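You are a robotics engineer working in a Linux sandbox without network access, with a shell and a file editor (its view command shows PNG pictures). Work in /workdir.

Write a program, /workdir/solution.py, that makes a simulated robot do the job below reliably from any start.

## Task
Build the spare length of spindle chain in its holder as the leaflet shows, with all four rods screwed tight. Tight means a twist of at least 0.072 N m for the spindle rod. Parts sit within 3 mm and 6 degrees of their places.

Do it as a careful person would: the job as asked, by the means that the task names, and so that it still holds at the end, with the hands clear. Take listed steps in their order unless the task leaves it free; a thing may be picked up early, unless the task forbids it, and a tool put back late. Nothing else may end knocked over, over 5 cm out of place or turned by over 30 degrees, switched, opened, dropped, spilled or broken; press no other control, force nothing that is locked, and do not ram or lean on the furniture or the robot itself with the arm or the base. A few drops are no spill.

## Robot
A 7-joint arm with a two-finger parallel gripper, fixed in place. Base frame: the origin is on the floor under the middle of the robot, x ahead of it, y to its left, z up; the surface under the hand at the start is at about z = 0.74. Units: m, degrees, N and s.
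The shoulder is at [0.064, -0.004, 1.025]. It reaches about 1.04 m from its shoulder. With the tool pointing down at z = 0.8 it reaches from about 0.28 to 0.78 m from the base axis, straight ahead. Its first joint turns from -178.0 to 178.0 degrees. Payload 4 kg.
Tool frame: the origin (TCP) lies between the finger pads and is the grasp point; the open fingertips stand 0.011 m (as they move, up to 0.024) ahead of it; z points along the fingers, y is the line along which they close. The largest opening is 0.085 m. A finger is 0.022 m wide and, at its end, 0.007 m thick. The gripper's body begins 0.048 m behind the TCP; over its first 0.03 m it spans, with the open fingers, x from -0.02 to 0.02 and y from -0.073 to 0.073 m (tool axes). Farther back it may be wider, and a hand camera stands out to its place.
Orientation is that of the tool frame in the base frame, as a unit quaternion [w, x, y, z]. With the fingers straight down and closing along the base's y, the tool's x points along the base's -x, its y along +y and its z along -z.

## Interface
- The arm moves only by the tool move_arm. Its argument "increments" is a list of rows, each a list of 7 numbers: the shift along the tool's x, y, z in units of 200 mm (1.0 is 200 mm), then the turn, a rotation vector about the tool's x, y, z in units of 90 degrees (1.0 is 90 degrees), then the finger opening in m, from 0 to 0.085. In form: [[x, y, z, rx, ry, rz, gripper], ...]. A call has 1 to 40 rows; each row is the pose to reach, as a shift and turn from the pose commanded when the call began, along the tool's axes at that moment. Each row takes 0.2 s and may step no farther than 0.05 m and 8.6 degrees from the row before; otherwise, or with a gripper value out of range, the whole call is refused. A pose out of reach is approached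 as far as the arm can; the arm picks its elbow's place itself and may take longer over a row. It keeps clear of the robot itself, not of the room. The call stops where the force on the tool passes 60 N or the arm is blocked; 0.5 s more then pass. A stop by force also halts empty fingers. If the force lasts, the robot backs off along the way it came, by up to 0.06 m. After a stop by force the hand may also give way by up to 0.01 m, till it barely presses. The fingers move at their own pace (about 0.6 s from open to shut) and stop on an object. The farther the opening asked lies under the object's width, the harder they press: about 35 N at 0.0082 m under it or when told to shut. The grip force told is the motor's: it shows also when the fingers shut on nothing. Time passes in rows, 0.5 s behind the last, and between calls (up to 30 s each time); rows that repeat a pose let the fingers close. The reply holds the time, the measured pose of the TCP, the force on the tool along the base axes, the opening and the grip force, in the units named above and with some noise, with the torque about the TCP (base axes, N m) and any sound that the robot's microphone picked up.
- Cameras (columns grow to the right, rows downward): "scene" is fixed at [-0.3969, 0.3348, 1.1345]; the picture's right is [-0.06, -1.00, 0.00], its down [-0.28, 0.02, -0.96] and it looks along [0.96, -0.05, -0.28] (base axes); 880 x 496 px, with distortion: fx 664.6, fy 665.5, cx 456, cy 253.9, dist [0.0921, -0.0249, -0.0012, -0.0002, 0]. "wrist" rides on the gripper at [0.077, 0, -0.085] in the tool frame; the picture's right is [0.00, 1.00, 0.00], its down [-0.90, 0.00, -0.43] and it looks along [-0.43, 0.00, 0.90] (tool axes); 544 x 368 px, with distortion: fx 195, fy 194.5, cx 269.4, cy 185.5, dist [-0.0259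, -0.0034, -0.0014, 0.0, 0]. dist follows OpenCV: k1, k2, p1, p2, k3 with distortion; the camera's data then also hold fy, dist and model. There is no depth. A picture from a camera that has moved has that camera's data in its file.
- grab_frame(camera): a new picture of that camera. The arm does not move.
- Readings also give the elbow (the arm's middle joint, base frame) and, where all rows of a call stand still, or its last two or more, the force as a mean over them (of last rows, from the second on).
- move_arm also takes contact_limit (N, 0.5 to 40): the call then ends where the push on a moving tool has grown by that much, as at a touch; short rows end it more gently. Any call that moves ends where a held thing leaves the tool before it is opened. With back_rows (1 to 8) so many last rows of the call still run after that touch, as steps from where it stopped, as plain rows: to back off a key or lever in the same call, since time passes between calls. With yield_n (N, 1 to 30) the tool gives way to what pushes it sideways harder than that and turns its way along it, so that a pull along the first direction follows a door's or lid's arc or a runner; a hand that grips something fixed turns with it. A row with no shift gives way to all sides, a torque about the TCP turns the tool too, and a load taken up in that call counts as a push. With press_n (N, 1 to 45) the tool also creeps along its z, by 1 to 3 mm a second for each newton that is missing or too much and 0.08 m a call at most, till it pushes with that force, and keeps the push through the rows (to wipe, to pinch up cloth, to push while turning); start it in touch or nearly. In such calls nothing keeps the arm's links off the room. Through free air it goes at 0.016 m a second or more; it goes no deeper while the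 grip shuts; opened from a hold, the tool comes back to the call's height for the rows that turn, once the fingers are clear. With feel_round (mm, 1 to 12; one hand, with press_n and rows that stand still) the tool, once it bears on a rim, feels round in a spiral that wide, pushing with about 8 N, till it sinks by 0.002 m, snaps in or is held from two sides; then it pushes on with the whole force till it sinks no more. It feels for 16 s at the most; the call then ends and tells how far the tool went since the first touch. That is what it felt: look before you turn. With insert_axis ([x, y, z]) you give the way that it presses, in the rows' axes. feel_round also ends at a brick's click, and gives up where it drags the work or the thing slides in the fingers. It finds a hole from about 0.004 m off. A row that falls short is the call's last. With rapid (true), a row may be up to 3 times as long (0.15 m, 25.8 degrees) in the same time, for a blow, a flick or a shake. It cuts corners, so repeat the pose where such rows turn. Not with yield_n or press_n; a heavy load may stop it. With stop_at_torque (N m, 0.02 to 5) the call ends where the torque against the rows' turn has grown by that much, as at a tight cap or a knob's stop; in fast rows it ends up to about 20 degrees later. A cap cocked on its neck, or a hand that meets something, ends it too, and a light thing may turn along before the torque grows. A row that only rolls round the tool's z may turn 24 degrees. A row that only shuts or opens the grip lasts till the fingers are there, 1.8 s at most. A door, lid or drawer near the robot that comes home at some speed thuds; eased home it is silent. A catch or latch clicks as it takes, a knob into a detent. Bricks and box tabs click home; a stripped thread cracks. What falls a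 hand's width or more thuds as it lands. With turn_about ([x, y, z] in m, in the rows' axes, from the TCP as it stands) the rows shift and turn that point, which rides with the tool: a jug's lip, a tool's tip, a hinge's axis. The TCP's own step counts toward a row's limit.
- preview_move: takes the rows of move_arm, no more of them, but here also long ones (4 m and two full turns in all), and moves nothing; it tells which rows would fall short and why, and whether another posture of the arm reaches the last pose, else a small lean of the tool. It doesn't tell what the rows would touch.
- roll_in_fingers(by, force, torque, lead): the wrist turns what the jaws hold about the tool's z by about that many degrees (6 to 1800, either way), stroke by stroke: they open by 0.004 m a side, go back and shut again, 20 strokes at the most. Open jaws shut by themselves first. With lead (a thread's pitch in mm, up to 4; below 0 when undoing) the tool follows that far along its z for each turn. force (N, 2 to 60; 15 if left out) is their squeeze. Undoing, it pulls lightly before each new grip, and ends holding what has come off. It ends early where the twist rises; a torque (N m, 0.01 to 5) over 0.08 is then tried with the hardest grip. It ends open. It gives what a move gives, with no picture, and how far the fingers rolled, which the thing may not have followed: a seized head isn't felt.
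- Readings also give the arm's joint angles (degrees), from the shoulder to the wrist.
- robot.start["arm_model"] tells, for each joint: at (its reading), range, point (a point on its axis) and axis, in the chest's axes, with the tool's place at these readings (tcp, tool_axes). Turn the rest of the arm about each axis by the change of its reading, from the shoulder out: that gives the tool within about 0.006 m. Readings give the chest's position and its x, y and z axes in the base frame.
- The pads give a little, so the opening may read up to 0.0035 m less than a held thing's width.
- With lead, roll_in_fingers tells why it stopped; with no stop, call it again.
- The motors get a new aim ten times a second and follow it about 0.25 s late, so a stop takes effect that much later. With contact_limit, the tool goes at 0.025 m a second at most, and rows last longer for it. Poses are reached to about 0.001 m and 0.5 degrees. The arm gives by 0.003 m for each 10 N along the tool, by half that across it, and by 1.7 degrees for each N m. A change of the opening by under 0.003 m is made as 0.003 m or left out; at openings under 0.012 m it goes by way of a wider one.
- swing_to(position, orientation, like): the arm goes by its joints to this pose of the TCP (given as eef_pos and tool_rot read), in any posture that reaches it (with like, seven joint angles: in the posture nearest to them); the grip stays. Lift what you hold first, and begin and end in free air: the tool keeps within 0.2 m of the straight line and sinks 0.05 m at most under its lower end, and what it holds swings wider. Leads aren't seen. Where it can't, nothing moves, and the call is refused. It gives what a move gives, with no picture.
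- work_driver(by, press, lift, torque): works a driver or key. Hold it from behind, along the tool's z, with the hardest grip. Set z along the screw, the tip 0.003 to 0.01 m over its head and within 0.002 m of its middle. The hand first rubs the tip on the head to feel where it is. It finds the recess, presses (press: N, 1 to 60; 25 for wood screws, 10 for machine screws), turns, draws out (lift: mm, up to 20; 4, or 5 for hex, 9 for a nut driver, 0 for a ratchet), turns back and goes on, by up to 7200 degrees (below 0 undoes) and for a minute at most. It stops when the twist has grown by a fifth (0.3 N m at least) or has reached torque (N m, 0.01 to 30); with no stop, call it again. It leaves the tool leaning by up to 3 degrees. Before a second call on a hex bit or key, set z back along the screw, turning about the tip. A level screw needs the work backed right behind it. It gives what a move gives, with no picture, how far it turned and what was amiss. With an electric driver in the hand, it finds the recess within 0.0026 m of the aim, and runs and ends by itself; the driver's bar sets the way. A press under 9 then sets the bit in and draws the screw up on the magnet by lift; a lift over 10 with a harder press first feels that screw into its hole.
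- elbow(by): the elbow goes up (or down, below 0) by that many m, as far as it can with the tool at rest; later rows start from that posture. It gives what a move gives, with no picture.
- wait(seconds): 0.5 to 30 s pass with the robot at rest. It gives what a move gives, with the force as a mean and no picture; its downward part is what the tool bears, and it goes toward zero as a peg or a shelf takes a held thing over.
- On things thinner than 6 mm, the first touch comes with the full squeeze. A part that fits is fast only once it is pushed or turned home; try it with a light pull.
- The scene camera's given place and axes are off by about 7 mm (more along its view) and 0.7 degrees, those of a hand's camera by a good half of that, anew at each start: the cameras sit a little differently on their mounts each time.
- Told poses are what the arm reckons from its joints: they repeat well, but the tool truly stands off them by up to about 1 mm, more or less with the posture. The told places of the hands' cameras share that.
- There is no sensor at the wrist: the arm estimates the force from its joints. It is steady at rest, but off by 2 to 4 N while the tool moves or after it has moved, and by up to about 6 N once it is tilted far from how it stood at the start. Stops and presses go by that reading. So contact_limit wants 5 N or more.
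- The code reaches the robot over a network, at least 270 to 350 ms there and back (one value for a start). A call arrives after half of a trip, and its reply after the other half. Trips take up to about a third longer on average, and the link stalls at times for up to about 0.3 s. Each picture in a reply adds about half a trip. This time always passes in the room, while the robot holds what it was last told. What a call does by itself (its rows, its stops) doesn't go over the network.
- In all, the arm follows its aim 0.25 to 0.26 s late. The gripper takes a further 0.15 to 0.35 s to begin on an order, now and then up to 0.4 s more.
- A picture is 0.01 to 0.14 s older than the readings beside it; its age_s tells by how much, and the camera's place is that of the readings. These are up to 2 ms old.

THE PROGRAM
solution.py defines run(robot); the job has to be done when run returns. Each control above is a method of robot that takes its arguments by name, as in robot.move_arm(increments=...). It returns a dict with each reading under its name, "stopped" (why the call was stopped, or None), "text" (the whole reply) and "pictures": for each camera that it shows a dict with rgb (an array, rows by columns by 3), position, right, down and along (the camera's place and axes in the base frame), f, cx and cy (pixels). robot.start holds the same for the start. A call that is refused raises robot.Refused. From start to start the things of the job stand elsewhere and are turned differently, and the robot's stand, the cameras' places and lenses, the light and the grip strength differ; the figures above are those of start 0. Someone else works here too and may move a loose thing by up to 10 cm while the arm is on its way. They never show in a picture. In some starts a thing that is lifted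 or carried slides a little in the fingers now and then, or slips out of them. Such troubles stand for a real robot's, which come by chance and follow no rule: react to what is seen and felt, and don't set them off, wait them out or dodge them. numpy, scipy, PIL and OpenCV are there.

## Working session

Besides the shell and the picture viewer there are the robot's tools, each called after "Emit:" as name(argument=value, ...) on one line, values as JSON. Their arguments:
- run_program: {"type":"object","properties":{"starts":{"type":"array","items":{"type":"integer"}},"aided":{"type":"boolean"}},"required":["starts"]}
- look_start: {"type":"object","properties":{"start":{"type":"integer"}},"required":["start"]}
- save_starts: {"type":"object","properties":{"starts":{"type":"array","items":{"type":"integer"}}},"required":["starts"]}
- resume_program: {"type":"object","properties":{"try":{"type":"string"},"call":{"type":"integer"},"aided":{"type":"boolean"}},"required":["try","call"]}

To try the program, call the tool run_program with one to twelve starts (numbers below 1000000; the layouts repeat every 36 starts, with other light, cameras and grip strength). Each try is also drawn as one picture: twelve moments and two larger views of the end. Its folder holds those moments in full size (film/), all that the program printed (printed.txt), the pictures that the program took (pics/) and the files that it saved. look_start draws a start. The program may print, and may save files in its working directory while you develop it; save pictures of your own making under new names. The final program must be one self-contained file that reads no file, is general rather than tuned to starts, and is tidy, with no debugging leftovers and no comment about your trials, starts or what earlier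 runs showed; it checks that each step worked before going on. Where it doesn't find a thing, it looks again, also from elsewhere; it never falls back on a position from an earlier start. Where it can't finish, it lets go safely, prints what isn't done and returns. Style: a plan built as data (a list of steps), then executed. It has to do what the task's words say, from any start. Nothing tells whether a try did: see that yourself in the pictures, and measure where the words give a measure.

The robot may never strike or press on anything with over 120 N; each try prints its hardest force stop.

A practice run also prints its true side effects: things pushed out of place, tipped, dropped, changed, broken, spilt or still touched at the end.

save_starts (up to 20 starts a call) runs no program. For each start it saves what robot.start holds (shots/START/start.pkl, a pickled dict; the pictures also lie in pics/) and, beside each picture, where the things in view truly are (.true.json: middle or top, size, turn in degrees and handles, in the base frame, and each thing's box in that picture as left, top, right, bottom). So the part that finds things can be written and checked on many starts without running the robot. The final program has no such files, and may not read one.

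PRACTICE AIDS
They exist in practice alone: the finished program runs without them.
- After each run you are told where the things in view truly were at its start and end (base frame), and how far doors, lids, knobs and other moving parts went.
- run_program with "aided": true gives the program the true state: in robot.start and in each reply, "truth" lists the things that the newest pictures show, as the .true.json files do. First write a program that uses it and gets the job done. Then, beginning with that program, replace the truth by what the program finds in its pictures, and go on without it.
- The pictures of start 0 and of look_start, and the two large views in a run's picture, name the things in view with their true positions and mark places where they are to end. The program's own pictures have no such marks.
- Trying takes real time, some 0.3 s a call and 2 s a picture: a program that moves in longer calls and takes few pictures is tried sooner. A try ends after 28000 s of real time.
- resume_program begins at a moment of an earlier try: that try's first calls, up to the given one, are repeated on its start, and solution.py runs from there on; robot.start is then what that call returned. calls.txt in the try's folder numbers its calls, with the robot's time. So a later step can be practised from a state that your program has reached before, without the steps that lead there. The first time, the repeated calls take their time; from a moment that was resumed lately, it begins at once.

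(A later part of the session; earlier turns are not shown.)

```bash
cd /workdir; cat src/a_geometry.py src/b_arm.py
```

```text
"""Build the spare length of spindle chain in its holder.

The hand camera calibrates itself on the holder, finds the parts in a survey of the bench and
measures each of them again before it is gripped, in the fingers and in its place.  PLAN, near
the end of the file, lists the leaflet's steps; Job carries them out and checks each one.
Lengths are in metres and angles in radians unless a comment says otherwise.
"""
from collections import Counter
from dataclasses import dataclass

import cv2
import numpy as np
from scipy.ndimage import binary_erosion
from scipy.spatial import cKDTree
from scipy.spatial.transform import Rotation

MM = 1e-3
DEG = np.pi / 180
UP = np.array([0.0, 0.0, 1.0])
SURFACE_GUESS = 0.74


class Trouble(Exception):
    """An attempt went wrong; the step may be tried afresh."""


# ---------------------------------------------------------------- poses

def turn(vector):
    return cv2.Rodrigues(np.array(vector, float))[0]


def rotvec(matrix):
    return Rotation.from_matrix(matrix).as_rotvec()


def wrap(angle, period=2 * np.pi):
    return (angle + period / 2) % period - period / 2


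def length(vectors):
    return np.linalg.norm(vectors, axis=-1)


class Pose:
    """A place p with axes R (as columns)."""

    def __init__(self, p=(0, 0, 0), R=np.eye(3)):
        self.p, self.R = np.array(p, float), np.array(R, float)

    def __matmul__(self, other):
        return Pose(self.out(other.p), self.R @ other.R)

    def inverse(self):
        return Pose(-self.p @ self.R, self.R.T)

    def out(self, points):
        return np.asarray(points) @ self.R.T + self.p

    def into(self, points):
        return (np.asarray(points) - self.p) @ self.R

    def shifted(self, shift):
        return Pose(self.p + shift, self.R)

    def raised(self, height):
        return self.shifted(UP * height)

    def at_height(self, z):
        return self.raised(z - self.p[2])

    def nudged(self, change):
        """Shifted by change[:3] and turned by change[3:6], both in the pose's own axes."""
        return self @ Pose(change[:3], turn(change[3:6]))

    @property
    def yaw(self):
        return np.arctan2(self.R[1, 0], self.R[0, 0])

    @property
    def lean(self):
        return np.arccos(min(1.0, abs(self.R[2, 2])))


def upright(p, yaw=0.0):
    return Pose(p, turn(UP * yaw))


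def hand_axes(yaw, tilt=0.0):
    """Fingers down, the camera towards yaw; a tilt above 0 points the fingers that way too."""
    return turn(UP * yaw) @ np.diag([1.0, -1.0, -1.0]) @ turn([0, tilt, 0])


# ---------------------------------------------------------------- shapes

@dataclass
class Prism:
    """A rectangle (half sizes hx, hy) widened by a radius r and drawn up from z0 to z1, in mm.

    edges: 'all' where every edge shows in pictures, 'outline' where only the silhouette does,
    'top' for the upper rim alone and '' where none can be relied on.
    """
    r: float
    z0: float
    z1: float
    x: float = 0.0
    hx: float = 0.0
    hy: float = 0.0
    edges: str = 'outline'
    hole: bool = False
    taper: float = 0.0

    def contains(self, points):
        x, y, z = np.moveaxis(points / MM, -1, 0)
        off = np.hypot(np.maximum(abs(x - self.x) - self.hx, 0), np.maximum(abs(y) - self.hy, 0))
        radius = self.r - self.taper * (z - self.z0) / (self.z1 - self.z0)
        return (off <= radius) & (z > self.z0 - 0.3 * self.hole) & (z < self.z1 + 0.3 * self.hole)

    def rim(self, z, gap):
        """Points round the prism at height z, about gap apart (mm), and their outward normals."""
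        radius = self.r - self.taper * (z - self.z0) / (self.z1 - self.z0)
        half = np.array([self.hx, self.hy, 0.0])
        count = max(16, int(2 * np.pi * radius / gap)) if radius else 0
        angles = (np.arange(count) + 0.5) * 2 * np.pi / max(count, 1)
        normals = [np.stack([np.cos(angles), np.sin(angles), 0 * angles], 1)]
        cores = [np.sign(normals[0]) * half]
        for along in (0, 1):
            count = int(2 * half[along] / gap)
            run = ((np.arange(count) + 0.5) / max(count, 1) * 2 - 1) * half[along]
            for side in (-1, 1):
                normal = np.eye(3)[1 - along] * side
                normals.append(np.tile(normal, (count, 1)))
                cores.append(normal * half + run[:, None] * np.eye(3)[along])
        normals = np.vstack(normals)
        return (np.vstack(cores) + normals * radius + [self.x, 0, z]) * MM, normals


class Shape:
    """A thing made of prisms; its origin is the middle of its underside."""

    def __init__(self, *prisms, gap=1.0):
        self.prisms, self.gap = prisms, gap
        self.round = not any(prism.x or prism.hx for prism in prisms)
        self.cloud = np.vstack([prism.rim(z, 3.0)[0] for prism in prisms if not prism.hole
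                                for z in np.linspace(prism.z0, prism.z1, 2 + int((prism.z1 - prism.z0) / 6))])

    def contains(self, points):
        inside = np.zeros(points.shape[:-1], bool)
        for prism in self.prisms:
            inside = inside & ~prism.contains(points) if prism.hole else inside | prism.contains(points)
        return inside

    def edges(self, eye):
        """Points and tangents of the edges that face an eye, given in the shape's own frame."""
        points, tangents = [], []
        for prism in (prism for prism in self.prisms if prism.edges):
            outward = -1 if prism.hole else 1
            for z, end in ((prism.z1, 1), (prism.z0, -1))[:1 if prism.edges == 'top' else 2]:
                rim, normals = prism.rim(z, self.gap)
                side_shows = outward * ((eye - rim) * normals).sum(1) > 0
                end_shows = end * (eye[2] - z * MM) > 0
                keep = side_shows != end_shows if prism.edges == 'outline' else side_shows | end_shows
                points.append(rim[keep])
                tangents.append(np.cross(UP, normals[keep]))
            if prism.edges != 'top' and not (prism.hole or prism.hx):
                sight = (eye - [prism.x * MM, 0, 0]) * [1, 1, 0]
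                share = min(1.0, prism.r * MM / length(sight))
                ahead = sight / length(sight)
                z = np.arange(prism.z0 + 1, prism.z1, 2 * self.gap)
                radius = prism.r - prism.taper * (z - prism.z0) / (prism.z1 - prism.z0)
                for side in (-1, 1):
                    normal = share * ahead + side * np.sqrt(1 - share ** 2) * np.cross(UP, ahead)
                    points.append((radius[:, None] * normal + z[:, None] * UP + [prism.x, 0, 0]) * MM)
                    tangents.append(np.tile(UP, (len(z), 1)))
        return np.vstack(points), np.vstack(tangents)


HALF_PITCH = 17.5
ENDS = (-HALF_PITCH, HALF_PITCH)
HOLDER_TOP, WALL_HEIGHT, PIN_HEIGHT, REST_HEIGHT = 12 * MM, 5 * MM, 31 * MM, 13 * MM
ROD_FOOT_IN_RACK, RACK_HEIGHT, ROD_SHOULDER = 5 * MM, 31 * MM, 98 * MM
HOLDER_HALF = np.array([90, 30]) * MM

HOLDER = Shape(Prism(0, -12, 0, hx=89.3, hy=29.6, edges='top'),
               Prism(0, 0, 5, hx=66, hy=12.5, edges=''),
               Prism(0, 0.3, 5, hx=60.3, hy=7.5, edges='', hole=True), gap=3.0)
HOLDER_BLOCK = Shape(Prism(0, -12, 0, hx=89.3, hy=29.6, edges='all'), gap=5.0)
PIN_TIP = Shape(Prism(3, 24, 31, taper=0.8, edges='top'))
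SHAPES = {
    'holder': HOLDER,
    'pin link': Shape(Prism(7, 0, 3, hx=HALF_PITCH),
                      *(Prism(3, 3, 24, x, edges='') for x in ENDS),
                      *(Prism(3, 24, 31, x, taper=0.8, edges='top') for x in ENDS)),
    'inner link': Shape(Prism(7, 0, 3, hx=HALF_PITCH), Prism(7, 14, 17, hx=HALF_PITCH),
                        *(Prism(6.5, 3, 14, x, edges='') for x in ENDS),
                        *(Prism(3.4, 0, 17, x, hole=True, edges='top') for x in ENDS)),
    'steel bush': Shape(Prism(6.5, 0, 17, edges='top'), Prism(3.4, 0, 17, hole=True, edges='top'), gap=0.7),
    'outer plate': Shape(Prism(7, 0, 3, hx=HALF_PITCH), *(Prism(3.4, 0, 3, x, hole=True) for x in ENDS)),
    'spindle rod': Shape(Prism(7, 0, 24), Prism(5, 24, 98), Prism(3, 98, 127), Prism(3, 127, 133, taper=1.5)),
    'spindle collar': Shape(Prism(10, 0, 22, edges='all'), Prism(4, 0, 22, hole=True, edges='top')),
}


@dataclass(eq=False)
class Thing:
    kind: str
    pose: Pose
    score: float = 0.0

    @property
    def shape(self):
        return SHAPES[self.kind]

    @property
    def cloud(self):
        return self.pose.out(self.shape.cloud)


# ---------------------------------------------------------------- the hand's outline

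def fingertip(opening):
    """How far the fingertips stand ahead of the TCP; they swing forward as they close."""
    return np.sqrt(0.0575 ** 2 - (opening / 2 - 0.0055) ** 2) - 0.033


def hand_boxes(opening):
    """Boxes (lowest and highest corner, tool frame) that enclose the hand, fingers first."""
    w, t = opening / 2 / MM, fingertip(opening) / MM
    paired = [((-11, w, t - 6), (11, w + 9, t)),
              ((-11, w, t - 38), (11, w + 14, t - 6)),
              ((-19, w, t - 46), (19, w + 25, t - 38)),
              ((-19, w * 0.7, t - 62), (19, w + 39 - w / 8, t - 46)),
              ((-20, 0, -110), (20, 64 + w / 3, min(-48, t - 62)))]
    boxes = [box for (x0, y0, z0), (x1, y1, z1) in paired
             for box in (((x0, y0, z0), (x1, y1, z1)), ((x0, -y1, z0), (x1, -y0, z1)))]
    boxes += [((-40, -40, -340), (40, 40, -95)),
              ((-57, -20, -135), (-30, 20, -82)),
              ((40, -16, -135), (105, 16, -80)),
              ((30, -48, -180), (90, 48, -136))]
    return np.array(boxes, float) * MM


# ---------------------------------------------------------------- the arm

class Arm:
    """Moves the tool to poses of the base frame and keeps the newest reading."""

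    def __init__(self, robot):
        self.robot, self.reading = robot, robot.start
        self.aim = self.pose
        self.grip = min(0.085, self.reading['opening'])
        model = robot.start['arm_model']
        points = np.array(model['point']) + robot.start['chest position']
        self.shoulder = np.array([*points[0, :2], points[1, 2]])
        self.span = length(points[3] - points[1]) + length(points[5] - points[3])
        self.hand_length = length(points[5] - robot.start['chest position'] - model['tcp'])

    @property
    def pose(self):
        w, x, y, z = self.reading['tool_rot']
        return Pose(self.reading['eef_pos'], Rotation.from_quat([x, y, z, w]).as_matrix())

    @property
    def opening(self):
        return self.reading['opening']

    @property
    def stopped(self):
        return bool(self.reading['stopped'])

    @property
    def lost_load(self):
        return 'left the tool' in (self.reading['stopped'] or '')

    def bearing(self, point):
        return np.arctan2(point[1] - self.shoulder[1], point[0] - self.shoulder[0])

    def twist(self, pose):
        """The hand's yaw against the arm's bearing; the last joint ends near half a turn of it."""
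        return wrap(np.arctan2(pose.R[0, 1], -pose.R[1, 1]) - self.bearing(pose.p))

    def within_span(self, pose):
        return 0.265 < length(pose.out([0, 0, -self.hand_length]) - self.shoulder) < self.span - 0.012

    def reaches(self, pose):
        return self.within_span(pose) and abs(self.twist(pose)) < 155 * DEG

    def way(self, start, end, step=0.045, sweep=8.0 * DEG):
        """Poses along a straight line; the yaw goes round the way that the last joint allows."""
        joint = self.reading['joint angles'][6] * DEG
        wound = joint + wrap(self.twist(start) - joint) if start is self.aim else self.twist(start)
        swing = wrap(self.bearing(end.p) - self.bearing(start.p)) + self.twist(end) - wound
        if length(rotvec(start.R.T @ end.R)) < 1 * DEG and length(end.p - start.p) < 0.1:
            swing = 0.0
        rest = rotvec(start.R.T @ turn(-UP * swing) @ end.R)
        count = int(np.ceil(max(length(end.p - start.p) / step, np.hypot(swing, length(rest)) * 1.05 / sweep, 1)))
        return [Pose(start.p + (end.p - start.p) * share, turn(UP * swing * share) @ start.R @ turn(rest * share))
                for share in np.arange(1, count + 1) / count]

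    def rows(self, poses):
        moves = [self.aim.inverse() @ pose for pose in poses]
        return [[*map(float, move.p / 0.2), *map(float, rotvec(move.R) / (np.pi / 2)), float(self.grip)]
                for move in moves]

    def take(self, reading, aim=None):
        """Keep a reply; where the tool is not at the aim, the robot has dropped that aim too."""
        self.reading = reading
        miss = aim and aim.inverse() @ self.pose
        if not miss or self.stopped or length(miss.p) > 3 * MM or length(rotvec(miss.R)) > 1.2 * DEG:
            self.aim = self.pose
        else:
            self.aim = aim.nudged(0.3 * np.r_[miss.p, rotvec(miss.R)])

    def move(self, *goals, grip=None, step=0.045, **options):
        """Go through the goals in straight lines; true if the tool got to the last one."""
        self.grip = self.grip if grip is None else grip
        poses = [self.aim]
        for goal in goals:
            poses += self.way(poses[-1], goal, step)
        poses = poses[1:]
        while poses:
            count = 40 if self.turns_little(poses[:40]) else 18
            batch, poses = poses[:count], poses[count:]
            self.take(self.robot.move_arm(increments=self.rows(batch), **options), batch[-1])
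            if self.stopped or length(self.pose.p - batch[-1].p) > 6 * MM:
                return False
        return length(rotvec(self.pose.R.T @ goals[-1].R)) < 2 * DEG

    def turns_little(self, poses):
        return all(length(rotvec(self.aim.R.T @ pose.R)) < 150 * DEG for pose in poses)

    def go(self, *goals, **options):
        if not (self.move(*goals, **options) or not self.stopped and self.nearly_at(goals[-1])
                and self.move(goals[-1], **options)):
            raise Trouble(self.reading['stopped'] or 'the arm did not get where it was sent')

    def nearly_at(self, pose):
        return length(self.pose.p - pose.p) < 15 * MM

    def settle(self, goal, within=0.3 * MM):
        """Go to a pose and correct what the readings show of a sideways miss."""
        self.go(goal)
        for _ in range(3):
            miss = (goal.p - self.pose.p) * [1, 1, 0]
            if length(miss) < within:
                break
            self.go(self.aim.shifted(0.8 * miss))

    def lower(self, goal, limit=8.0, step=2 * MM):
        """Go slowly to a pose; true if something was touched on the way."""
        self.move(goal, step=step, contact_limit=limit)
        if self.lost_load:
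            raise Trouble(self.reading['stopped'])
        return self.stopped

    def set_grip(self, opening):
        self.move(self.aim, grip=min(max(opening, 0.0), 0.085))
```

```bash
cd /workdir; cat src/c_camera.py src/d_finder.py
```

```text
# ---------------------------------------------------------------- the hand camera

def sample(image, pixels):
    flat = pixels.reshape(-1, 2).astype(np.float32)
    padded = np.resize(flat, (-(-len(flat) // 1024), 1024, 2))
    values = cv2.remap(image, padded, None, cv2.INTER_LINEAR, borderMode=cv2.BORDER_REPLICATE)
    return values.reshape(-1, *image.shape[2:])[:len(flat)].reshape(pixels.shape[:-1] + image.shape[2:])


def told_pose(picture):
    u, _, v = np.linalg.svd(np.array([picture['right'], picture['down'], picture['along']]).T)
    return Pose(picture['position'], u @ v)


class Camera:
    """What is known of the hand camera: its told mount and the correction found for it.

    The correction holds a shift, a turn, a change of the focal length and one of the centre.
    """

    def __init__(self):
        self.correction = np.zeros(9)
        self.mounts = []

    def note_mount(self, tool, picture):
        mount = tool.inverse() @ told_pose(picture)
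        self.mounts.append(np.r_[mount.p, rotvec(mount.R)])

    @property
    def told_mount(self):
        return Pose().nudged(np.mean(self.mounts, 0))

    @property
    def mount(self):
        return self.told_mount.nudged(self.correction)


class View:
    """One picture of the hand camera, with the maps that the measurements use."""

    def __init__(self, picture, camera, opening):
        self.camera, self.opening, self.told = camera, opening, told_pose(picture)
        self.focal = np.array([picture['f'], picture.get('fy', picture['f'])])
        self.centre = np.array([picture['cx'], picture['cy']])
        self.dist = picture.get('dist', np.zeros(5))
        self.rgb = np.asarray(picture['rgb'])
        image = cv2.GaussianBlur(self.rgb.astype(np.float32), (0, 0), 0.6)
        red, green, blue = np.log(np.moveaxis(image, 2, 0) + 6)
        greenish = (green - red > 0.3) & (blue - green < 0.08)
        mat = np.median(image[greenish], 0) if greenish.sum() > 500 else np.array([50.0, 115.0, 90.0])
        mat_red, mat_green, mat_blue = np.log(mat + 6)
        self.bare = (np.clip(((green - red) / (mat_green - mat_red) - 0.3) / 0.45, 0, 1)
                     * np.clip((0.3 - (blue - green) + (mat_blue - mat_green)) / 0.12, 0, 1)).astype(np.float32)
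        self.light = np.log((image.mean(2) + 6) / (mat.mean() + 6)).astype(np.float32)
        self.warmth = (red - blue - 0.25 * (mat_red - mat_blue)).astype(np.float32)
        tone = np.sqrt((image + 6) / np.float32(mat.mean() + 6))
        gx, gy = (cv2.Sobel(tone, cv2.CV_32F, *order, ksize=3) / 8 for order in ((1, 0), (0, 1)))
        self.slopes = np.dstack([(gx * gx).mean(2), (gx * gy).mean(2), (gy * gy).mean(2)])

    @property
    def eye(self):
        return self.told.nudged(self.camera.correction)

    @property
    def tool(self):
        return self.told @ self.camera.told_mount.inverse()

    def project(self, points):
        x, y, z = np.moveaxis(self.eye.into(points), -1, 0)
        x, y = (np.clip(value / np.maximum(z, 1e-3), -1.7, 1.7) for value in (x, y))
        k1, k2, p1, p2, k3 = self.dist
        rr = np.minimum(x * x + y * y, 3.6)
        gain = 1 + rr * (k1 + rr * (k2 + rr * k3))
        bent = np.stack([x * gain + 2 * p1 * x * y + p2 * (rr + 2 * x * x),
                         y * gain + p1 * (rr + 2 * y * y) + 2 * p2 * x * y], -1)
        return bent * self.focal * (1 + self.camera.correction[6]) + self.centre + self.camera.correction[7:]

    def in_frame(self, pixels, border=4):
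        return ((pixels > border) & (pixels < np.array(self.rgb.shape[1::-1]) - 1 - border)).all(-1)

    def past_hand(self, points, margin=0.7 * MM):
        """Whether the line of sight to each point misses the fingers and the gripper's body."""
        tool = self.tool
        start = tool.into(self.eye.p)
        ray = tool.into(points) - start
        ray = np.where(abs(ray) < 1e-9, 1e-9, ray)
        free = np.ones(points.shape[:-1], bool)
        for low, high in hand_boxes(self.opening)[:-2]:
            a, b = (low - margin - start) / ray, (high + margin - start) / ray
            free &= np.maximum(np.minimum(a, b).max(-1), 0) > np.minimum(np.maximum(a, b).min(-1), 1)
        return free

    def edge_strength(self, pixels, normals):
        xx, xy, yy = np.moveaxis(sample(self.slopes, pixels), -1, 0)
        nx, ny = normals[..., 0], normals[..., 1]
        return np.sqrt(np.maximum(xx * nx * nx + 2 * xy * nx * ny + yy * ny * ny, 0))


# ---------------------------------------------------------------- fitting shapes to edges

CLEAR_EDGE = 0.03
SIGHT_STEPS = np.r_[0.6, 1.2, 2, 3:20:1.5, 20:60:3, 60:170:5] * MM


class Contour:
    """The edges of a shape that one view can see, and where the picture has them."""

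    def __init__(self, view, shape, pose, hiders=(), above=-np.inf):
        self.view = view
        points, tangents = shape.edges(pose.into(view.eye.p))
        world = pose.out(points)
        sight = view.eye.p - world
        lines = world[:, None] + (sight / length(sight)[:, None])[:, None] * SIGHT_STEPS[:, None]
        hidden = shape.contains(pose.into(lines)).any(1)
        for thing in hiders:
            hidden |= thing.shape.contains(thing.pose.into(lines)).any(1)
        pixels = view.project(world)
        keep = ~hidden & view.past_hand(world) & view.in_frame(pixels) & (world[:, 2] > above)
        along = view.project(pose.out(points + 0.1 * MM * tangents)) - pixels
        self.points = points[keep]
        self.normals = (along[:, ::-1] * [1, -1] / (length(along)[:, None] + 1e-12))[keep]
        self.targets, self.weights = pixels[keep], np.zeros(keep.sum())

    def pixels(self, pose):
        return self.view.project(pose.out(self.points))

    def snap(self, pose, reach):
        """Find the picture's edge for each point, at most reach pixels from where it should be."""
        if not len(self.points):
            return
        pixels, offsets = self.pixels(pose), np.arange(-reach - 0.5, reach + 0.6, 0.5)
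        strength = self.view.edge_strength(pixels[:, None] + offsets[:, None] * self.normals[:, None],
                                           self.normals[:, None])
        before, here, after = strength[:, :-2], strength[:, 1:-1], strength[:, 2:]
        merit = np.sqrt(here) * np.exp(-0.7 * (offsets[1:-1] / reach) ** 2) * ((here >= before) & (here > after))
        pick = np.arange(len(pixels)), merit.argmax(1)
        near = offsets[1:-1][pick[1]]
        a, b, c = (self.view.edge_strength(pixels + (near + step)[:, None] * self.normals, self.normals)
                   for step in (-0.8, 0, 0.8))
        offset = near + 0.8 * np.clip(0.5 * (a - c) / np.minimum(a - 2 * b + c, -1e-6), -0.6, 0.6)
        self.targets = pixels + offset[:, None] * self.normals
        self.weights = np.clip(b / CLEAR_EDGE - 0.3, 0, 1) * (merit[pick] > 0)

    def misses(self, pose):
        return ((self.pixels(pose) - self.targets) * self.normals).sum(1)


def refine(contours, place, values, spread, scale):
    """One robust least-squares step on the contours' misses, with a Gaussian prior round 0.

    place turns the values into the shape's pose; misses far over scale (pixels) count little.
    A view counts as a dozen measurements, since the errors along one edge go together.
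    """
    def misses(trial):
        pose = place(trial)
        return np.concatenate([contour.misses(pose) for contour in contours])

    free = np.flatnonzero(spread)
    trust = np.concatenate([contour.weights * min(1, 12 / max(1, len(contour.weights))) for contour in contours])
    miss = misses(values)
    slope = np.stack([(misses(values + step) - miss) * 1e3 for step in np.diag(spread)[free] * 1e-3], 1)
    change = np.zeros(len(free))
    for _ in range(4):
        weight = trust / 0.25 ** 2 / (1 + ((miss + slope @ change) / scale) ** 2)
        change = -np.linalg.solve(slope.T @ (slope * weight[:, None]) + np.eye(len(free)),
                                  slope.T @ (weight * miss) + values[free] / spread[free])
    values = values.copy()
    values[free] += change * spread[free]
    return values


def converge(contours, place, values, spread, reaches):
    for reach in reaches:
        for contour in contours:
            contour.snap(place(values), reach)
        values = refine(contours, place, values, spread, 0.3 * reach)
    return values


def agreement(contours, pose):
    """The share of the contours' points that lie on a clear edge of the pictures."""
    for contour in contours:
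        contour.snap(pose, 1.5)
    hits = np.concatenate([contour.weights * (abs(contour.misses(pose)) < 0.9) for contour in contours])
    return hits.sum() / max(len(hits), 12)


def fit(views, shape, pose, spread, search=(), frame=None, **sight):
    """The pose at which a shape's edges match the pictures best, and how well they match.

    spread tells how far the pose may be off, as shifts (mm) and turns (degrees) in its own axes
    or those of frame; search lists (axis, range, step) in the same units for a coarse search first.
    """
    units, frame = np.repeat([MM, DEG], 3), frame or pose
    within = frame.inverse() @ pose

    def place(values):
        return frame.nudged(values) @ within

    def contours_at(values):
        return [Contour(view, shape, place(values), **sight) for view in views]

    values = np.zeros(6)
    contours = contours_at(values)
    if sum(len(contour.points) for contour in contours) < 8:
        return pose, 0.0
    if search:
        axes = [axis for axis, _, _ in search]
        grid = np.stack(np.meshgrid(*(np.arange(-far, far + step / 2, step) for _, far, step in search)), -1)
        grid = grid.reshape(-1, len(axes)) * units[axes]
        merit = np.zeros(len(grid))
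        for contour in (contour for contour in contours if len(contour.points)):
            pixels = contour.pixels(pose)
            slope = np.stack([contour.pixels(place(np.eye(6)[axis] * 1e-4)) - pixels for axis in axes]) * 1e4
            strength = contour.view.edge_strength(pixels + np.tensordot(grid, slope, 1), contour.normals)
            merit += np.tanh(strength / (2 * CLEAR_EDGE)).sum(1)
        merit *= 1 - 0.02 * ((grid / (np.array(spread) * units)[axes]) ** 2).sum(1)
        values[axes] = grid[merit.argmax()]
        contours = contours_at(values)
    values = converge(contours, place, values, np.array(spread) * units, (2.5, 2.0))
    contours = contours_at(values)
    values = converge(contours, place, values, np.array(spread) * units, (1.5, 1.5))
    return place(values), agreement(contours, place(values))


def sight_holder(view, guess):
    """Where one picture puts the holder, from a guess that may be some centimetres off."""
    return fit([view], HOLDER_BLOCK, guess, (20, 20, 10, 0, 0, 6),
               search=((0, 27, 1.5), (1, 27, 1.5), (2, 16, 8), (5, 7.5, 1.5)))


def calibrate(camera, near_views, far_views, holder):
    """Fit the camera's correction and the holder's pose together; returns that pose and its match."""
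    spread = np.r_[np.array([6, 6, 10]) * MM, [1 * DEG] * 3, 0.002, 0.6, 0.6,
                   np.array([30, 30, 1]) * MM, 0, 0, 10 * DEG]
    origin = holder.at_height(SURFACE_GUESS + HOLDER_TOP)

    def place(values):
        camera.correction = values[:9]
        return origin.nudged(values[9:])

    values, contours = np.zeros(15), []
    for view in near_views:
        sighted, _ = sight_holder(view, place(values))
        contours.append(Contour(view, HOLDER, sighted))
        contours[-1].snap(sighted, 1.5)
    for scale in (20, 6, 2, 1):
        values = refine(contours, place, values, spread, scale)
    for views, reaches in ((near_views, (3, 2)), (near_views + far_views, (3, 2)), (near_views + far_views, (1.5, 1.5))):
        contours = [Contour(view, HOLDER, place(values)) for view in views]
        values = converge(contours, place, values, spread, reaches)
    return place(values), agreement(contours, place(values))


# ---------------------------------------------------------------- finding things on the bench

class Chart:
    """Views laid over a level grid round a pose, so that what lies at a given height lines up."""

    def __init__(self, views, origin, half_x, half_y, cell):
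        self.views, self.origin, self.cell = views, origin, cell
        x, y = np.meshgrid(np.arange(-half_x, half_x, cell), np.arange(-half_y, half_y, cell))
        self.points = origin.out(np.stack([x, y, 0 * x], -1))
        self.layers = {}

    def weight(self, view, points):
        """How much a view counts at each point: near and steep views count most."""
        coarse = points[::4, ::4]
        seen = view.past_hand(coarse, 3 * MM) & view.in_frame(view.project(coarse), 8)
        sight = view.eye.p - coarse
        weight = seen * (sight[..., 2] / length(sight)) ** 2 * (0.2 / length(sight)) ** 2
        return cv2.resize(weight.astype(np.float32), points.shape[1::-1])

    def looks(self, height):
        points = self.points + UP * height
        for view in self.views:
            yield self.weight(view, points), sample(np.dstack([1 - view.bare, view.light, view.warmth]),
                                                    view.project(points))

    def layer(self, height):
        """Means over the views of cover (0 for bare mat), light and warmth, and where any view sees."""
        if height not in self.layers:
            total, weights = 0, 1e-6
            for weight, values in self.looks(height):
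                total, weights = total + weight[..., None] * values, weights + weight
            self.layers[height] = (*np.moveaxis(total / weights[..., None], -1, 0), weights > 0.01)
        return self.layers[height]

    def mean_over(self, image, region, size, yaw=0.0):
        """The mean of a map over region(x, y) (mm, within size), turned by yaw, round each cell."""
        count = int(size * MM / self.cell) + 1
        x, y = np.meshgrid(*[np.arange(-count, count + 1) * self.cell / MM] * 2)
        kernel = region(x * np.cos(yaw) + y * np.sin(yaw), y * np.cos(yaw) - x * np.sin(yaw)).astype(np.float32)
        return cv2.filter2D(np.ascontiguousarray(image, np.float32), -1, kernel / kernel.sum())

    def peaks(self, score, least, apart):
        """Local bests of a score map, best first, as (row, column)."""
        size = 2 * int(apart / self.cell) + 1
        best = (score >= cv2.dilate(score, np.ones((size, size), np.uint8))) & (score > least)
        return sorted(map(tuple, np.argwhere(best)), key=lambda at: -score[at])

    def best_turned(self, rate, step):
        """The best score over all yaws of a thing that looks alike from both ends, and its yaw."""
        yaws = np.arange(0, np.pi - 1e-6, step)
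        scores = np.stack([rate(yaw) for yaw in yaws])
        return scores.max(0), yaws[scores.argmax(0)] + self.origin.yaw


def ramp(value, low, high):
    return np.clip((value - low) / (high - low), 0, 1)


def band(inner, outer, half_x=0.0, half_y=0.0):
    """The region between two distances from a point, a line or a rectangle."""
    def region(x, y):
        off = np.hypot(np.maximum(abs(x) - half_x, 0), np.maximum(abs(y) - half_y, 0))
        return (off >= inner) & (off <= outer)
    return region


def spot(at, radius):
    return lambda x, y: np.hypot(x - at, y) <= radius


def holder_candidates(view):
    """Poses at which a picture shows a cool grey slab of the holder's size on the mat."""
    chart = Chart([view], upright([*view.tool.p[:2], SURFACE_GUESS]), 0.6, 0.6, 3 * MM)
    cover, light, warmth, seen = chart.layer(HOLDER_TOP)
    steel = seen * cover * ramp(light, -0.6, -0.2) * ramp(warmth, 0.25, 0.1) + 0.4 * ~seen
    bare = seen * (1 - cover) + 0.4 * ~seen
    score, yaws = chart.best_turned(lambda yaw: chart.mean_over(steel, band(0, 0, 86, 27), 92, yaw)
                                    * chart.mean_over(bare, band(7, 17, 90, 30), 114, yaw), 5 * DEG)
    return [upright(chart.points[at] + UP * HOLDER_TOP, yaws[at]) for at in chart.peaks(score, 0.35, 0.06)[:3]]


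def ring_score(chart, height, bore, radius):
    """How much each cell looks like the middle of a light ring with a dark bore."""
    cover, light, _, seen = chart.layer(height)
    face, size = band(bore + 0.6, radius - 0.8), radius + 7
    contrast = chart.mean_over(light, face, size) - chart.mean_over(light, band(0, bore - 1.2), size)
    covered = chart.mean_over(cover, face, size)
    around = chart.mean_over(cover, band(radius + 2.5, radius + 6), size)
    even = np.min([chart.mean_over(cover, lambda x, y: face(x, y) & (x > abs(y)), size, quarter * np.pi / 2)
                   for quarter in range(4)], 0)
    return seen * ramp(contrast, 0.03, 0.45) * ramp(even, 0.2, 0.8) * ramp(covered - around, 0.1, 0.65)


def plate_score(chart, yaw):
    """How much each cell looks like the middle of a dark, cool plate on a lighter, warmer rest."""
    cover, light, warmth, seen = chart.layer(REST_HEIGHT + 3 * MM)

    def mean(image, region):
        return chart.mean_over(image, region, 32, yaw)

    def contrast(image, inner, half_x):
        sides = [mean(image, lambda x, y: (abs(x) < half_x) & (abs(y - at) < 2)) for at in (-11, 11)]
        return np.minimum(*sides) - mean(image, inner)

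    holes = np.mean([mean(light, spot(x, 2)) for x in ENDS], 0) - mean(light, band(0, 5, 7))
    return (seen * ramp(contrast(light, band(0, 6, HALF_PITCH), 24), 0.1, 0.8) * ramp(holes, -0.2, 0.2)
            * ramp(contrast(warmth, band(0, 5, 7), 12), 0.02, 0.25) * ramp(mean(cover, band(9, 13, 7)), 0.4, 0.8))


def link_score(chart, kind, yaw):
    """How much each cell looks like the middle of a link that stands on the mat."""
    cover, light, _, seen = chart.layer(3 * MM if kind == 'pin link' else 17 * MM)

    def mean(image, region):
        return chart.mean_over(image, region, 32, yaw)

    face = band(0, 5.5, 7)
    body = ramp(mean(cover, band(0, 6, HALF_PITCH)) - mean(cover, band(9, 13, HALF_PITCH)), 0.2, 0.8)
    body *= seen * ramp(mean(cover, face), 0.5, 0.9) * ramp(mean(light, face), 0.75, 0.45)
    if kind == 'inner link':
        rims = [mean(light, lambda x, y: band(4, 6)(x - at, y)) - mean(light, spot(at, 2.2)) for at in ENDS]
        return body * ramp(np.minimum(*rims), -0.1, 0.15)
    tip_cover, tip_light, _, _ = chart.layer(PIN_HEIGHT - 2 * MM)
    tips = [mean(tip_cover * ramp(tip_light, -0.35, 0.2), spot(x, 2)) for x in ENDS]
    return body * ramp(np.minimum(*tips), 0.0, 0.4)


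def rod_score(chart):
    """How much each cell looks like the axis of a black rod that stands in the rack."""
    levels = []
    for height in (0.045, 0.07, 0.095):
        cover, light, _, seen = chart.layer(height)
        dark = seen * cover * ramp(light, -0.15, -0.5)
        levels.append(chart.mean_over(dark, band(0, 3), 16) - 0.7 * chart.mean_over(dark, band(10, 15), 16))
    return ramp(np.min(levels, 0), 0.15, 0.7)


def upright_claims(chart, kind):
    """The spots of a chart that look most like an upright part of this kind."""
    foot, yaws = 0.0, np.zeros(chart.points.shape[:2])
    if kind == 'spindle rod':
        foot, score = ROD_FOOT_IN_RACK, rod_score(chart)
    elif kind == 'spindle collar':
        score = ring_score(chart, 22 * MM, 4.0, 10.0)
    elif kind == 'steel bush':
        score = ring_score(chart, 17 * MM, 3.4, 6.5)
    elif kind == 'outer plate':
        foot, (score, yaws) = REST_HEIGHT, chart.best_turned(lambda yaw: plate_score(chart, yaw), 10 * DEG)
    else:
        score, yaws = chart.best_turned(lambda yaw: link_score(chart, kind, yaw), 10 * DEG)
    cover, _, _, seen = chart.layer(3 * MM)
    on_mat = ramp(chart.mean_over(seen * (1 - cover), band(0, 70), 70), 0.1, 0.35)
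    score = cv2.GaussianBlur((score * on_mat).astype(np.float32), (0, 0), 0.7)
    return [Thing(kind, upright(chart.points[at] + UP * foot, yaws[at]), float(score[at]))
            for at in chart.peaks(score, 0.15, 8 * MM)[:9]]


def best_views(views, point, count=3):
    def worth(view):
        sight = view.eye.p - point
        seen = view.past_hand(point, 4 * MM) and view.in_frame(view.project(point), 12)
        return seen * sight[2] ** 2 / length(sight) ** 4
    return sorted(views, key=worth)[-count:]


def measure(views, thing, far):
    """Fit a thing that stands within far (mm) of where it is thought to; returns the match."""
    turns = not thing.shape.round
    in_rack = thing.kind == 'spindle rod'
    thing.pose, match = fit(views, thing.shape, thing.pose, (far, far, 0, 0, 0, 6 * turns),
                            search=((0, far, 0.75), (1, far, 0.75), (5, 9, 3))[:2 + turns],
                            above=thing.pose.p[2] + RACK_HEIGHT - ROD_FOOT_IN_RACK if in_rack else -np.inf)
    return match


def footprint_gap(points, cloud):
    """The level distance from each point to the nearest point of a cloud."""
    return cKDTree(cloud[:, :2]).query(points[..., :2])[0]


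def find_parts(chart, holder, wanted):
    """Up to the wanted number of upright parts of each kind; the best claim to a spot wins."""
    claims = []
    for kind in wanted:
        for thing in upright_claims(chart, kind):
            match = measure(best_views(chart.views, thing.pose.p), thing, 3)
            thing.score = np.sqrt(thing.score) * match * (0.7 if kind == 'steel bush' else 1)
            if match > 0.45 and (abs(holder.into(thing.pose.p)[:2]) > HOLDER_HALF).any():
                claims.append(thing)
    parts = []
    for thing in sorted(claims, key=lambda thing: -thing.score):
        if (sum(part.kind == thing.kind for part in parts) < wanted[thing.kind]
                and all(footprint_gap(thing.cloud, part.cloud).min() > 3 * MM for part in parts)):
            parts.append(thing)
    return parts
```

```bash
cd /workdir; cat src/e_bench.py src/f_grasp.py src/g_eyes.py exp/log.py build.sh dev/show.py
```

```text
# ---------------------------------------------------------------- keeping clear of things

AMPLE = 12 * MM


def box_gap(points, boxes):
    """The least distance between points and boxes; below 0 where a point lies inside one."""
    if not len(points):
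        return np.inf
    excess = np.maximum(boxes[:, 0] - points[:, None], points[:, None] - boxes[:, 1])
    return (length(np.maximum(excess, 0)) + np.minimum(excess.max(-1), 0)).min()


class Bench:
    """What stands on the bench: the holder, the loose and the built parts, and all else."""

    def __init__(self, holder):
        self.holder = holder
        self.surface = holder.raised(-HOLDER_TOP)
        self.loose, self.built, self.scenery = [], [], np.zeros((0, 3))

    def take_stock(self, views, wanted):
        self.loose = find_parts(Chart(views, self.surface, 0.5, 0.32, 1.25 * MM), self.holder, wanted)
        self.scenery = self.carve(Chart(views, self.surface, 0.6, 0.45, 4 * MM))

    def carve(self, chart):
        """Points on what is neither mat nor a known thing, less all that a view sees mat through.

        Narrow patches are taken for low things such as the rack, wide ones for steep slopes
        such as the leaflet; what lies under the plates is no higher than they are.
        """
        def see_through(height):
            return np.any([(weight > 0.003) & (values[..., 0] < 0.3) for weight, values in chart.looks(height)], 0)

        mat = cv2.morphologyEx(see_through(0).astype(np.uint8), cv2.MORPH_OPEN, np.ones((2, 2), np.uint8))
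        solid = cv2.fillConvexPoly(np.zeros_like(mat), cv2.convexHull(cv2.findNonZero(mat)), 1) > mat
        solid &= (abs(self.holder.into(chart.points)[..., :2]) > HOLDER_HALF + 7 * MM).any(-1)
        ceiling = np.maximum(0.035, 2.5 * chart.cell * cv2.distanceTransform(solid.astype(np.uint8), cv2.DIST_L2, 3))
        for thing in self.loose:
            gap = footprint_gap(chart.points, thing.cloud)
            if thing.kind == 'outer plate':
                ceiling[gap < 0.04] = REST_HEIGHT
            elif thing.kind != 'spindle rod':
                solid &= gap > 9 * MM
        heights = np.r_[8, 13, 20, 27, 34:220:10] * MM
        levels = []
        for height in heights:
            solid = cv2.morphologyEx((solid & (ceiling >= height) & ~see_through(height)).astype(np.uint8),
                                     cv2.MORPH_OPEN, np.ones((3, 3), np.uint8)) > 0
            levels.append(solid)
        inner = binary_erosion(np.array(levels[:1] + levels))[1:]
        level, row, column = np.nonzero(np.array(levels) & ~inner)
        return chart.points[row, column] + UP * heights[level, None]

    def obstacles(self, but=None):
        face = np.mgrid[-88:89:8, -28:29:7, :1].reshape(3, -1).T * MM
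        clouds = [thing.cloud for thing in self.loose + self.built if thing is not but]
        return np.vstack([self.scenery, self.holder.out(HOLDER.cloud), self.holder.out(face), *clouds])


def clearance(obstacles, tool, opening, load=None):
    """How near the hand and its load (a Thing in the tool frame) come to the obstacles."""
    points = tool.into(obstacles)
    x, y, z = points.T
    near = (abs(y) < 0.095) & (z < 0.04) & ((abs(x) < 0.035) | (z < -0.065) & (abs(x) < 0.12))
    gap = box_gap(points[near], hand_boxes(opening))
    if load:
        cloud, points = load.shape.cloud, load.pose.into(points)
        gap = min(gap, box_gap(points[length(points[:, :2]) < 0.04], np.array([[cloud.min(0), cloud.max(0)]])))
    return min(gap, AMPLE)


def route(arm, obstacles, goal, load=None):
    """Waypoints up, across and down to a goal: the lowest way that is clear, else the clearest."""
    start, opening, ways = arm.aim, max(arm.opening, arm.grip), []
    aside = np.cross(UP, goal.p - start.p)
    obstacles = obstacles[length((obstacles - (start.p + goal.p) / 2)[:, :2]) < length(aside) / 2 + 0.2]
    aside /= length(aside) + 1e-9
    for rise in np.arange(0, 0.2, 0.02):
        level = max(start.p[2], goal.p[2]) + rise
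        first, last = start.at_height(level), goal.at_height(level)
        straight = arm.way(first, last)
        for offset in (0, 0.07, -0.07):
            points = [first, straight[len(straight) // 2].shifted(aside * offset), last] if offset else [first, last]
            poses = [pose for a, b in zip(points, points[1:]) for pose in arm.way(a, b, 0.015)]
            if all(map(arm.within_span, poses)):
                gap = min(clearance(obstacles, pose, opening, load) for pose in poses)
                if gap >= AMPLE:
                    return points + [goal]
                ways.append((gap - 0.01 * rise, points + [goal]))
    gap, points = max(ways, key=lambda way: way[0], default=(-1, None))
    if gap < 0:
        raise Trouble('there is no clear way')
    return points


# ---------------------------------------------------------------- choosing a grasp

@dataclass(frozen=True)
class Grip:
    """A way to hold a part, in mm: its width there and where the fingertips lie on it."""
    width: float
    height: float
    lengthwise: bool = False
    aside: float = 0.0

    def held(self, tilt):
        """The part's pose in the tool frame."""
        axes = hand_axes(np.pi / 2 * self.lengthwise, tilt)
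        lowest = max(self.height, 1.5 + 11 * np.sin(abs(tilt))) if self.height > 0 else self.height
        tips = turn(UP * np.pi / 2 * self.lengthwise) @ [self.aside, 0, lowest] * MM
        return Pose(tips - axes[:, 2] * fingertip(self.width * MM), axes).inverse()


GRIPS = {
    'pin link': (Grip(41, 10, True), Grip(41, 16, True)),
    'inner link': (Grip(14, 1.5), Grip(14, 1.5, aside=8), Grip(14, 1.5, aside=-8), Grip(49, 1.5, True),
                   Grip(49, 13.5, True)),
    'steel bush': (Grip(13, 6), Grip(13, 6, aside=7), Grip(13, 6, aside=-7)),
    'outer plate': (Grip(49, -5, True),),
    'spindle rod': (Grip(6, 102, True),),
    'spindle collar': (Grip(20, 8), Grip(20, 14), Grip(20, 8, aside=5), Grip(20, 8, aside=-5)),
}
TILTS = np.array([0, 10, 18, 25, 32, -10, -20]) * DEG
LOOK_HEIGHT = 45 * MM


@dataclass
class Grasp:
    thing: Thing
    grip: Grip
    held: Pose
    spin: float
    opening: float
    merit: float

    @property
    def tool(self):
        return self.thing.pose @ upright((0, 0, 0), self.spin) @ self.held.inverse()


def best_grasp(arm, bench, thing):
    """The plainest grasp that the arm reaches with room for the open hand, or None."""
    obstacles = bench.obstacles(but=thing)
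    obstacles = obstacles[(length(obstacles - thing.pose.p) < 0.25)
                          & (obstacles[:, 2] > thing.pose.p[2] + 1 * MM)]
    options = []
    for rank, grip in enumerate(GRIPS[thing.kind]):
        for tilt in TILTS:
            for spin in np.arange(0, 360, 15 if thing.shape.round else 180) * DEG:
                for play in (5 * MM, 3 * MM):
                    grasp = Grasp(thing, grip, grip.held(tilt), spin, grip.width * MM + 2 * play, 0.0)
                    tool = grasp.tool
                    grasp.merit = (play - 5 * MM) * 1.5 - (3 * (rank > 0) + 0.15 * abs(tilt) / DEG
                                                           + 0.01 * abs(arm.twist(tool)) / DEG) * MM
                    if arm.reaches(tool) and arm.reaches(tool.raised(LOOK_HEIGHT + 15 * MM)):
                        options.append(grasp)
    best = None
    for grasp in sorted(options, key=lambda grasp: -grasp.merit):
        if best and grasp.merit + AMPLE <= best.merit:
            break
        room = min(clearance(obstacles, grasp.tool.raised(rise), grasp.opening) for rise in (0, LOOK_HEIGHT))
        grasp.merit += room + 2 * min(room - 2 * MM, 0)
        if not best or grasp.merit > best.merit:
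            best = grasp
    return best


# ---------------------------------------------------------------- looking about

SURVEY_HEIGHT = 0.205
SURVEYS = (
    [(along * way, across) for across, way in ((0.09, 1), (-0.11, -1)) for along in (-0.3, -0.1, 0.1, 0.3)],
    [(along * way, across) for across, way in ((-0.2, 1), (-0.03, -1), (0.13, 1)) for along in (-0.4, -0.2, 0, 0.2, 0.4)],
)
CLOSE_LOOKS = np.array([(90, 0), (45, 25), (0, 0), (-45, -12), (-90, 10)]) * DEG


class Eyes:
    """Takes the hand camera to where it can see, and takes the pictures."""

    def __init__(self, robot, arm):
        self.robot, self.arm, self.camera = robot, arm, Camera()

    def view(self, picture):
        self.camera.note_mount(self.arm.pose, picture)
        return View(picture, self.camera, self.arm.opening)

    def look(self):
        return self.view(self.robot.grab_frame(camera='wrist')['pictures']['wrist'])

    def look_down_on(self, spot, z):
        """A view from as nearly over a spot as the arm gets with the tool at height z."""
        outward = (spot - self.arm.shoulder) * [1, 1, 0]
        for pull in np.arange(0, 1, 0.05):
            over = spot - pull * outward * (1 - 0.45 / length(outward))
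            for tilt in np.array([20, 30, 10, 0]) * DEG:
                axes = hand_axes(self.arm.bearing(spot), tilt)
                pose = Pose(over - axes @ self.camera.mount.p, axes).at_height(z)
                if self.arm.reaches(pose):
                    self.arm.move(self.arm.aim.at_height(max(z, self.arm.aim.p[2])), pose, grip=0.085)
                    return self.look()
        raise Trouble('no viewpoint is within reach')

    def find_holder(self):
        """The holder's rough pose, its y axis away from the robot, and a view from over it."""
        view = self.view(self.robot.start['pictures']['wrist'])
        height, bearing = self.arm.pose.p[2], self.arm.bearing(self.arm.pose.p)
        for swing in np.array([0, -30, 30, -60, 60, -90, 90]) * DEG:
            for guess in holder_candidates(view):
                view = self.look_down_on(guess.p, SURFACE_GUESS + SURVEY_HEIGHT)
                guess = min(holder_candidates(view) or [guess], key=lambda pose: length(pose.p - guess.p))
                holder, match = sight_holder(view, guess)
                if match > 0.85:
                    backward = holder.R[:, 1] @ (holder.p - self.arm.shoulder) < 0
                    return holder @ upright((0, 0, 0), np.pi * backward), view
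            view = self.look_down_on(upright(self.arm.shoulder, bearing + swing).out([0.5, 0, 0]), height)
        raise Trouble('the holder is not to be seen')

    def survey(self, holder, stations):
        return [self.look_down_on(holder.out([along, across, 0]), holder.p[2] - HOLDER_TOP + SURVEY_HEIGHT)
                for along, across in stations]

    def circle(self, holder):
        """Near views of the holder from all sides, for the calibration."""
        poses = [Pose(holder.p + UP * 0.1, hand_axes(self.arm.bearing(holder.p) + yaw, tilt))
                 for yaw, tilt in CLOSE_LOOKS]
        self.arm.move(poses[0].at_height(self.arm.aim.p[2]))
        return [self.look() for pose in poses if self.arm.reaches(pose) and self.arm.move(pose)]




import pickle, traceback
_run = run
_print, _lines = print, []
def print(*words):
    _lines.append(' '.join(map(str, words)))
class Logged:
    def __init__(s, robot): s.r, s.start, s.Refused, s.shots, s.last, s.n, s.tag = robot, robot.start, robot.Refused, [], robot.start, 0, ''
    def __getattr__(s, name):
        def call(**kw):
            r = getattr(s.r, name)(**kw); s.n += 1
            if name == 'grab_frame':
                job = s.job
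                s.shots.append(dict(tag=s.tag, n=s.n, pic=r['pictures'][kw['camera']], truth=r.get('truth'), load=job.load and (job.load.kind, job.load.pose.p, job.load.pose.R),
                                    read={k: v for k, v in s.last.items() if k not in ('pictures', 'truth')}))
            elif 'eef_pos' in r:
                s.last = r
                if r['stopped'] and 'contact_limit' not in kw and 'press_n' not in kw and name == 'move_arm' or 'sound' in r['text'] or 'reach' in r['text']:
                    print('  !', s.n, name, r['stopped'], [l for l in r['text'].split('\n') if 'sound' in l or 'reach' in l])
            return r
        return call
def _note(self, *words):
    if words[0] == 'STEP': self.robot.tag = str(words[1])
    def f(w):
        if isinstance(w, Pose): return '[%s|%s]' % (' '.join('%.1f' % v for v in w.p / MM), ' '.join('%.1f' % v for v in rotvec(w.R) / DEG))
        return '%.4g' % w if isinstance(w, float) else str(w)
    print('' if words[0] == 'STEP' else '  ', self.robot.n, *map(f, words))
Job.note = _note
_init = Job.__init__
def _init2(self, robot):
    _init(self, robot); robot.job = self
Job.__init__ = _init2
def run(robot):
    r = Logged(robot)
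    try:
        _run(r)
    except Exception:
        import sys; print(traceback.format_exc()[-900:] if not isinstance(sys.exc_info()[1], Trouble) else 'GAVE UP')
    job = r.job
    pickle.dump(dict(shots=r.shots, start=robot.start), open('shots.pkl', 'wb'))
    if job.bench:
        h = job.bench.holder
        pickle.dump((job.eyes.camera.correction, h.p, h.R), open('cal.pkl', 'wb'))
    open('log.txt', 'w').write('\n'.join(_lines) + '\n')
    _print('\n'.join(l[:150] for l in _lines if l[:1] not in ' '), '\ndone', len(job.done))
#!/bin/bash
# build.sh [extra files...]  -> solution.py
cd /workdir; cat src/[a-z]_*.py "$@" > solution.py; python3 -c "import ast;ast.parse(open('solution.py').read())"
"""show.py run n1 n2 ... : crops round the tool for the pictures taken at these calls"""
from load import *
run=sys.argv[1]; d=pickle.load(open(glob.glob(f'runs/{run}*')[0]+'/shots.pkl','rb'))
ims=[]
for s in d['shots']:
    if str(s['n']) in sys.argv[2:]:
        im=crop(s['pic']['rgb'],270,200,200,190,2.6); cv2.putText(im,'%d %s'%(s['n'],s['tag']),(4,16),0,.55,(255,255,0),2); ims.append(im)
        tcp=np.array(s['read']['eef_pos'])
        print(s['n'],tcp,[(t['name'],t['centre'],t['yaw'],t['tilt']) for t in s['truth'] or [] if 'centre' in t and length((t['centre']-tcp)[:2])<.025])
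sheet(ims,3,'pics/a.png')
```

```bash
cd /workdir; ls runs/016_start6; tail -n 32 runs/016_start6/printed.txt | cut -c1-260; echo; tail -n 22 runs/016_start13/printed.txt | cut -c1-260
```

```text
cal.pkl
calls.txt
film
film.png
pics
printed.txt
shots.pkl
solution.py































done 9






















done 7
```

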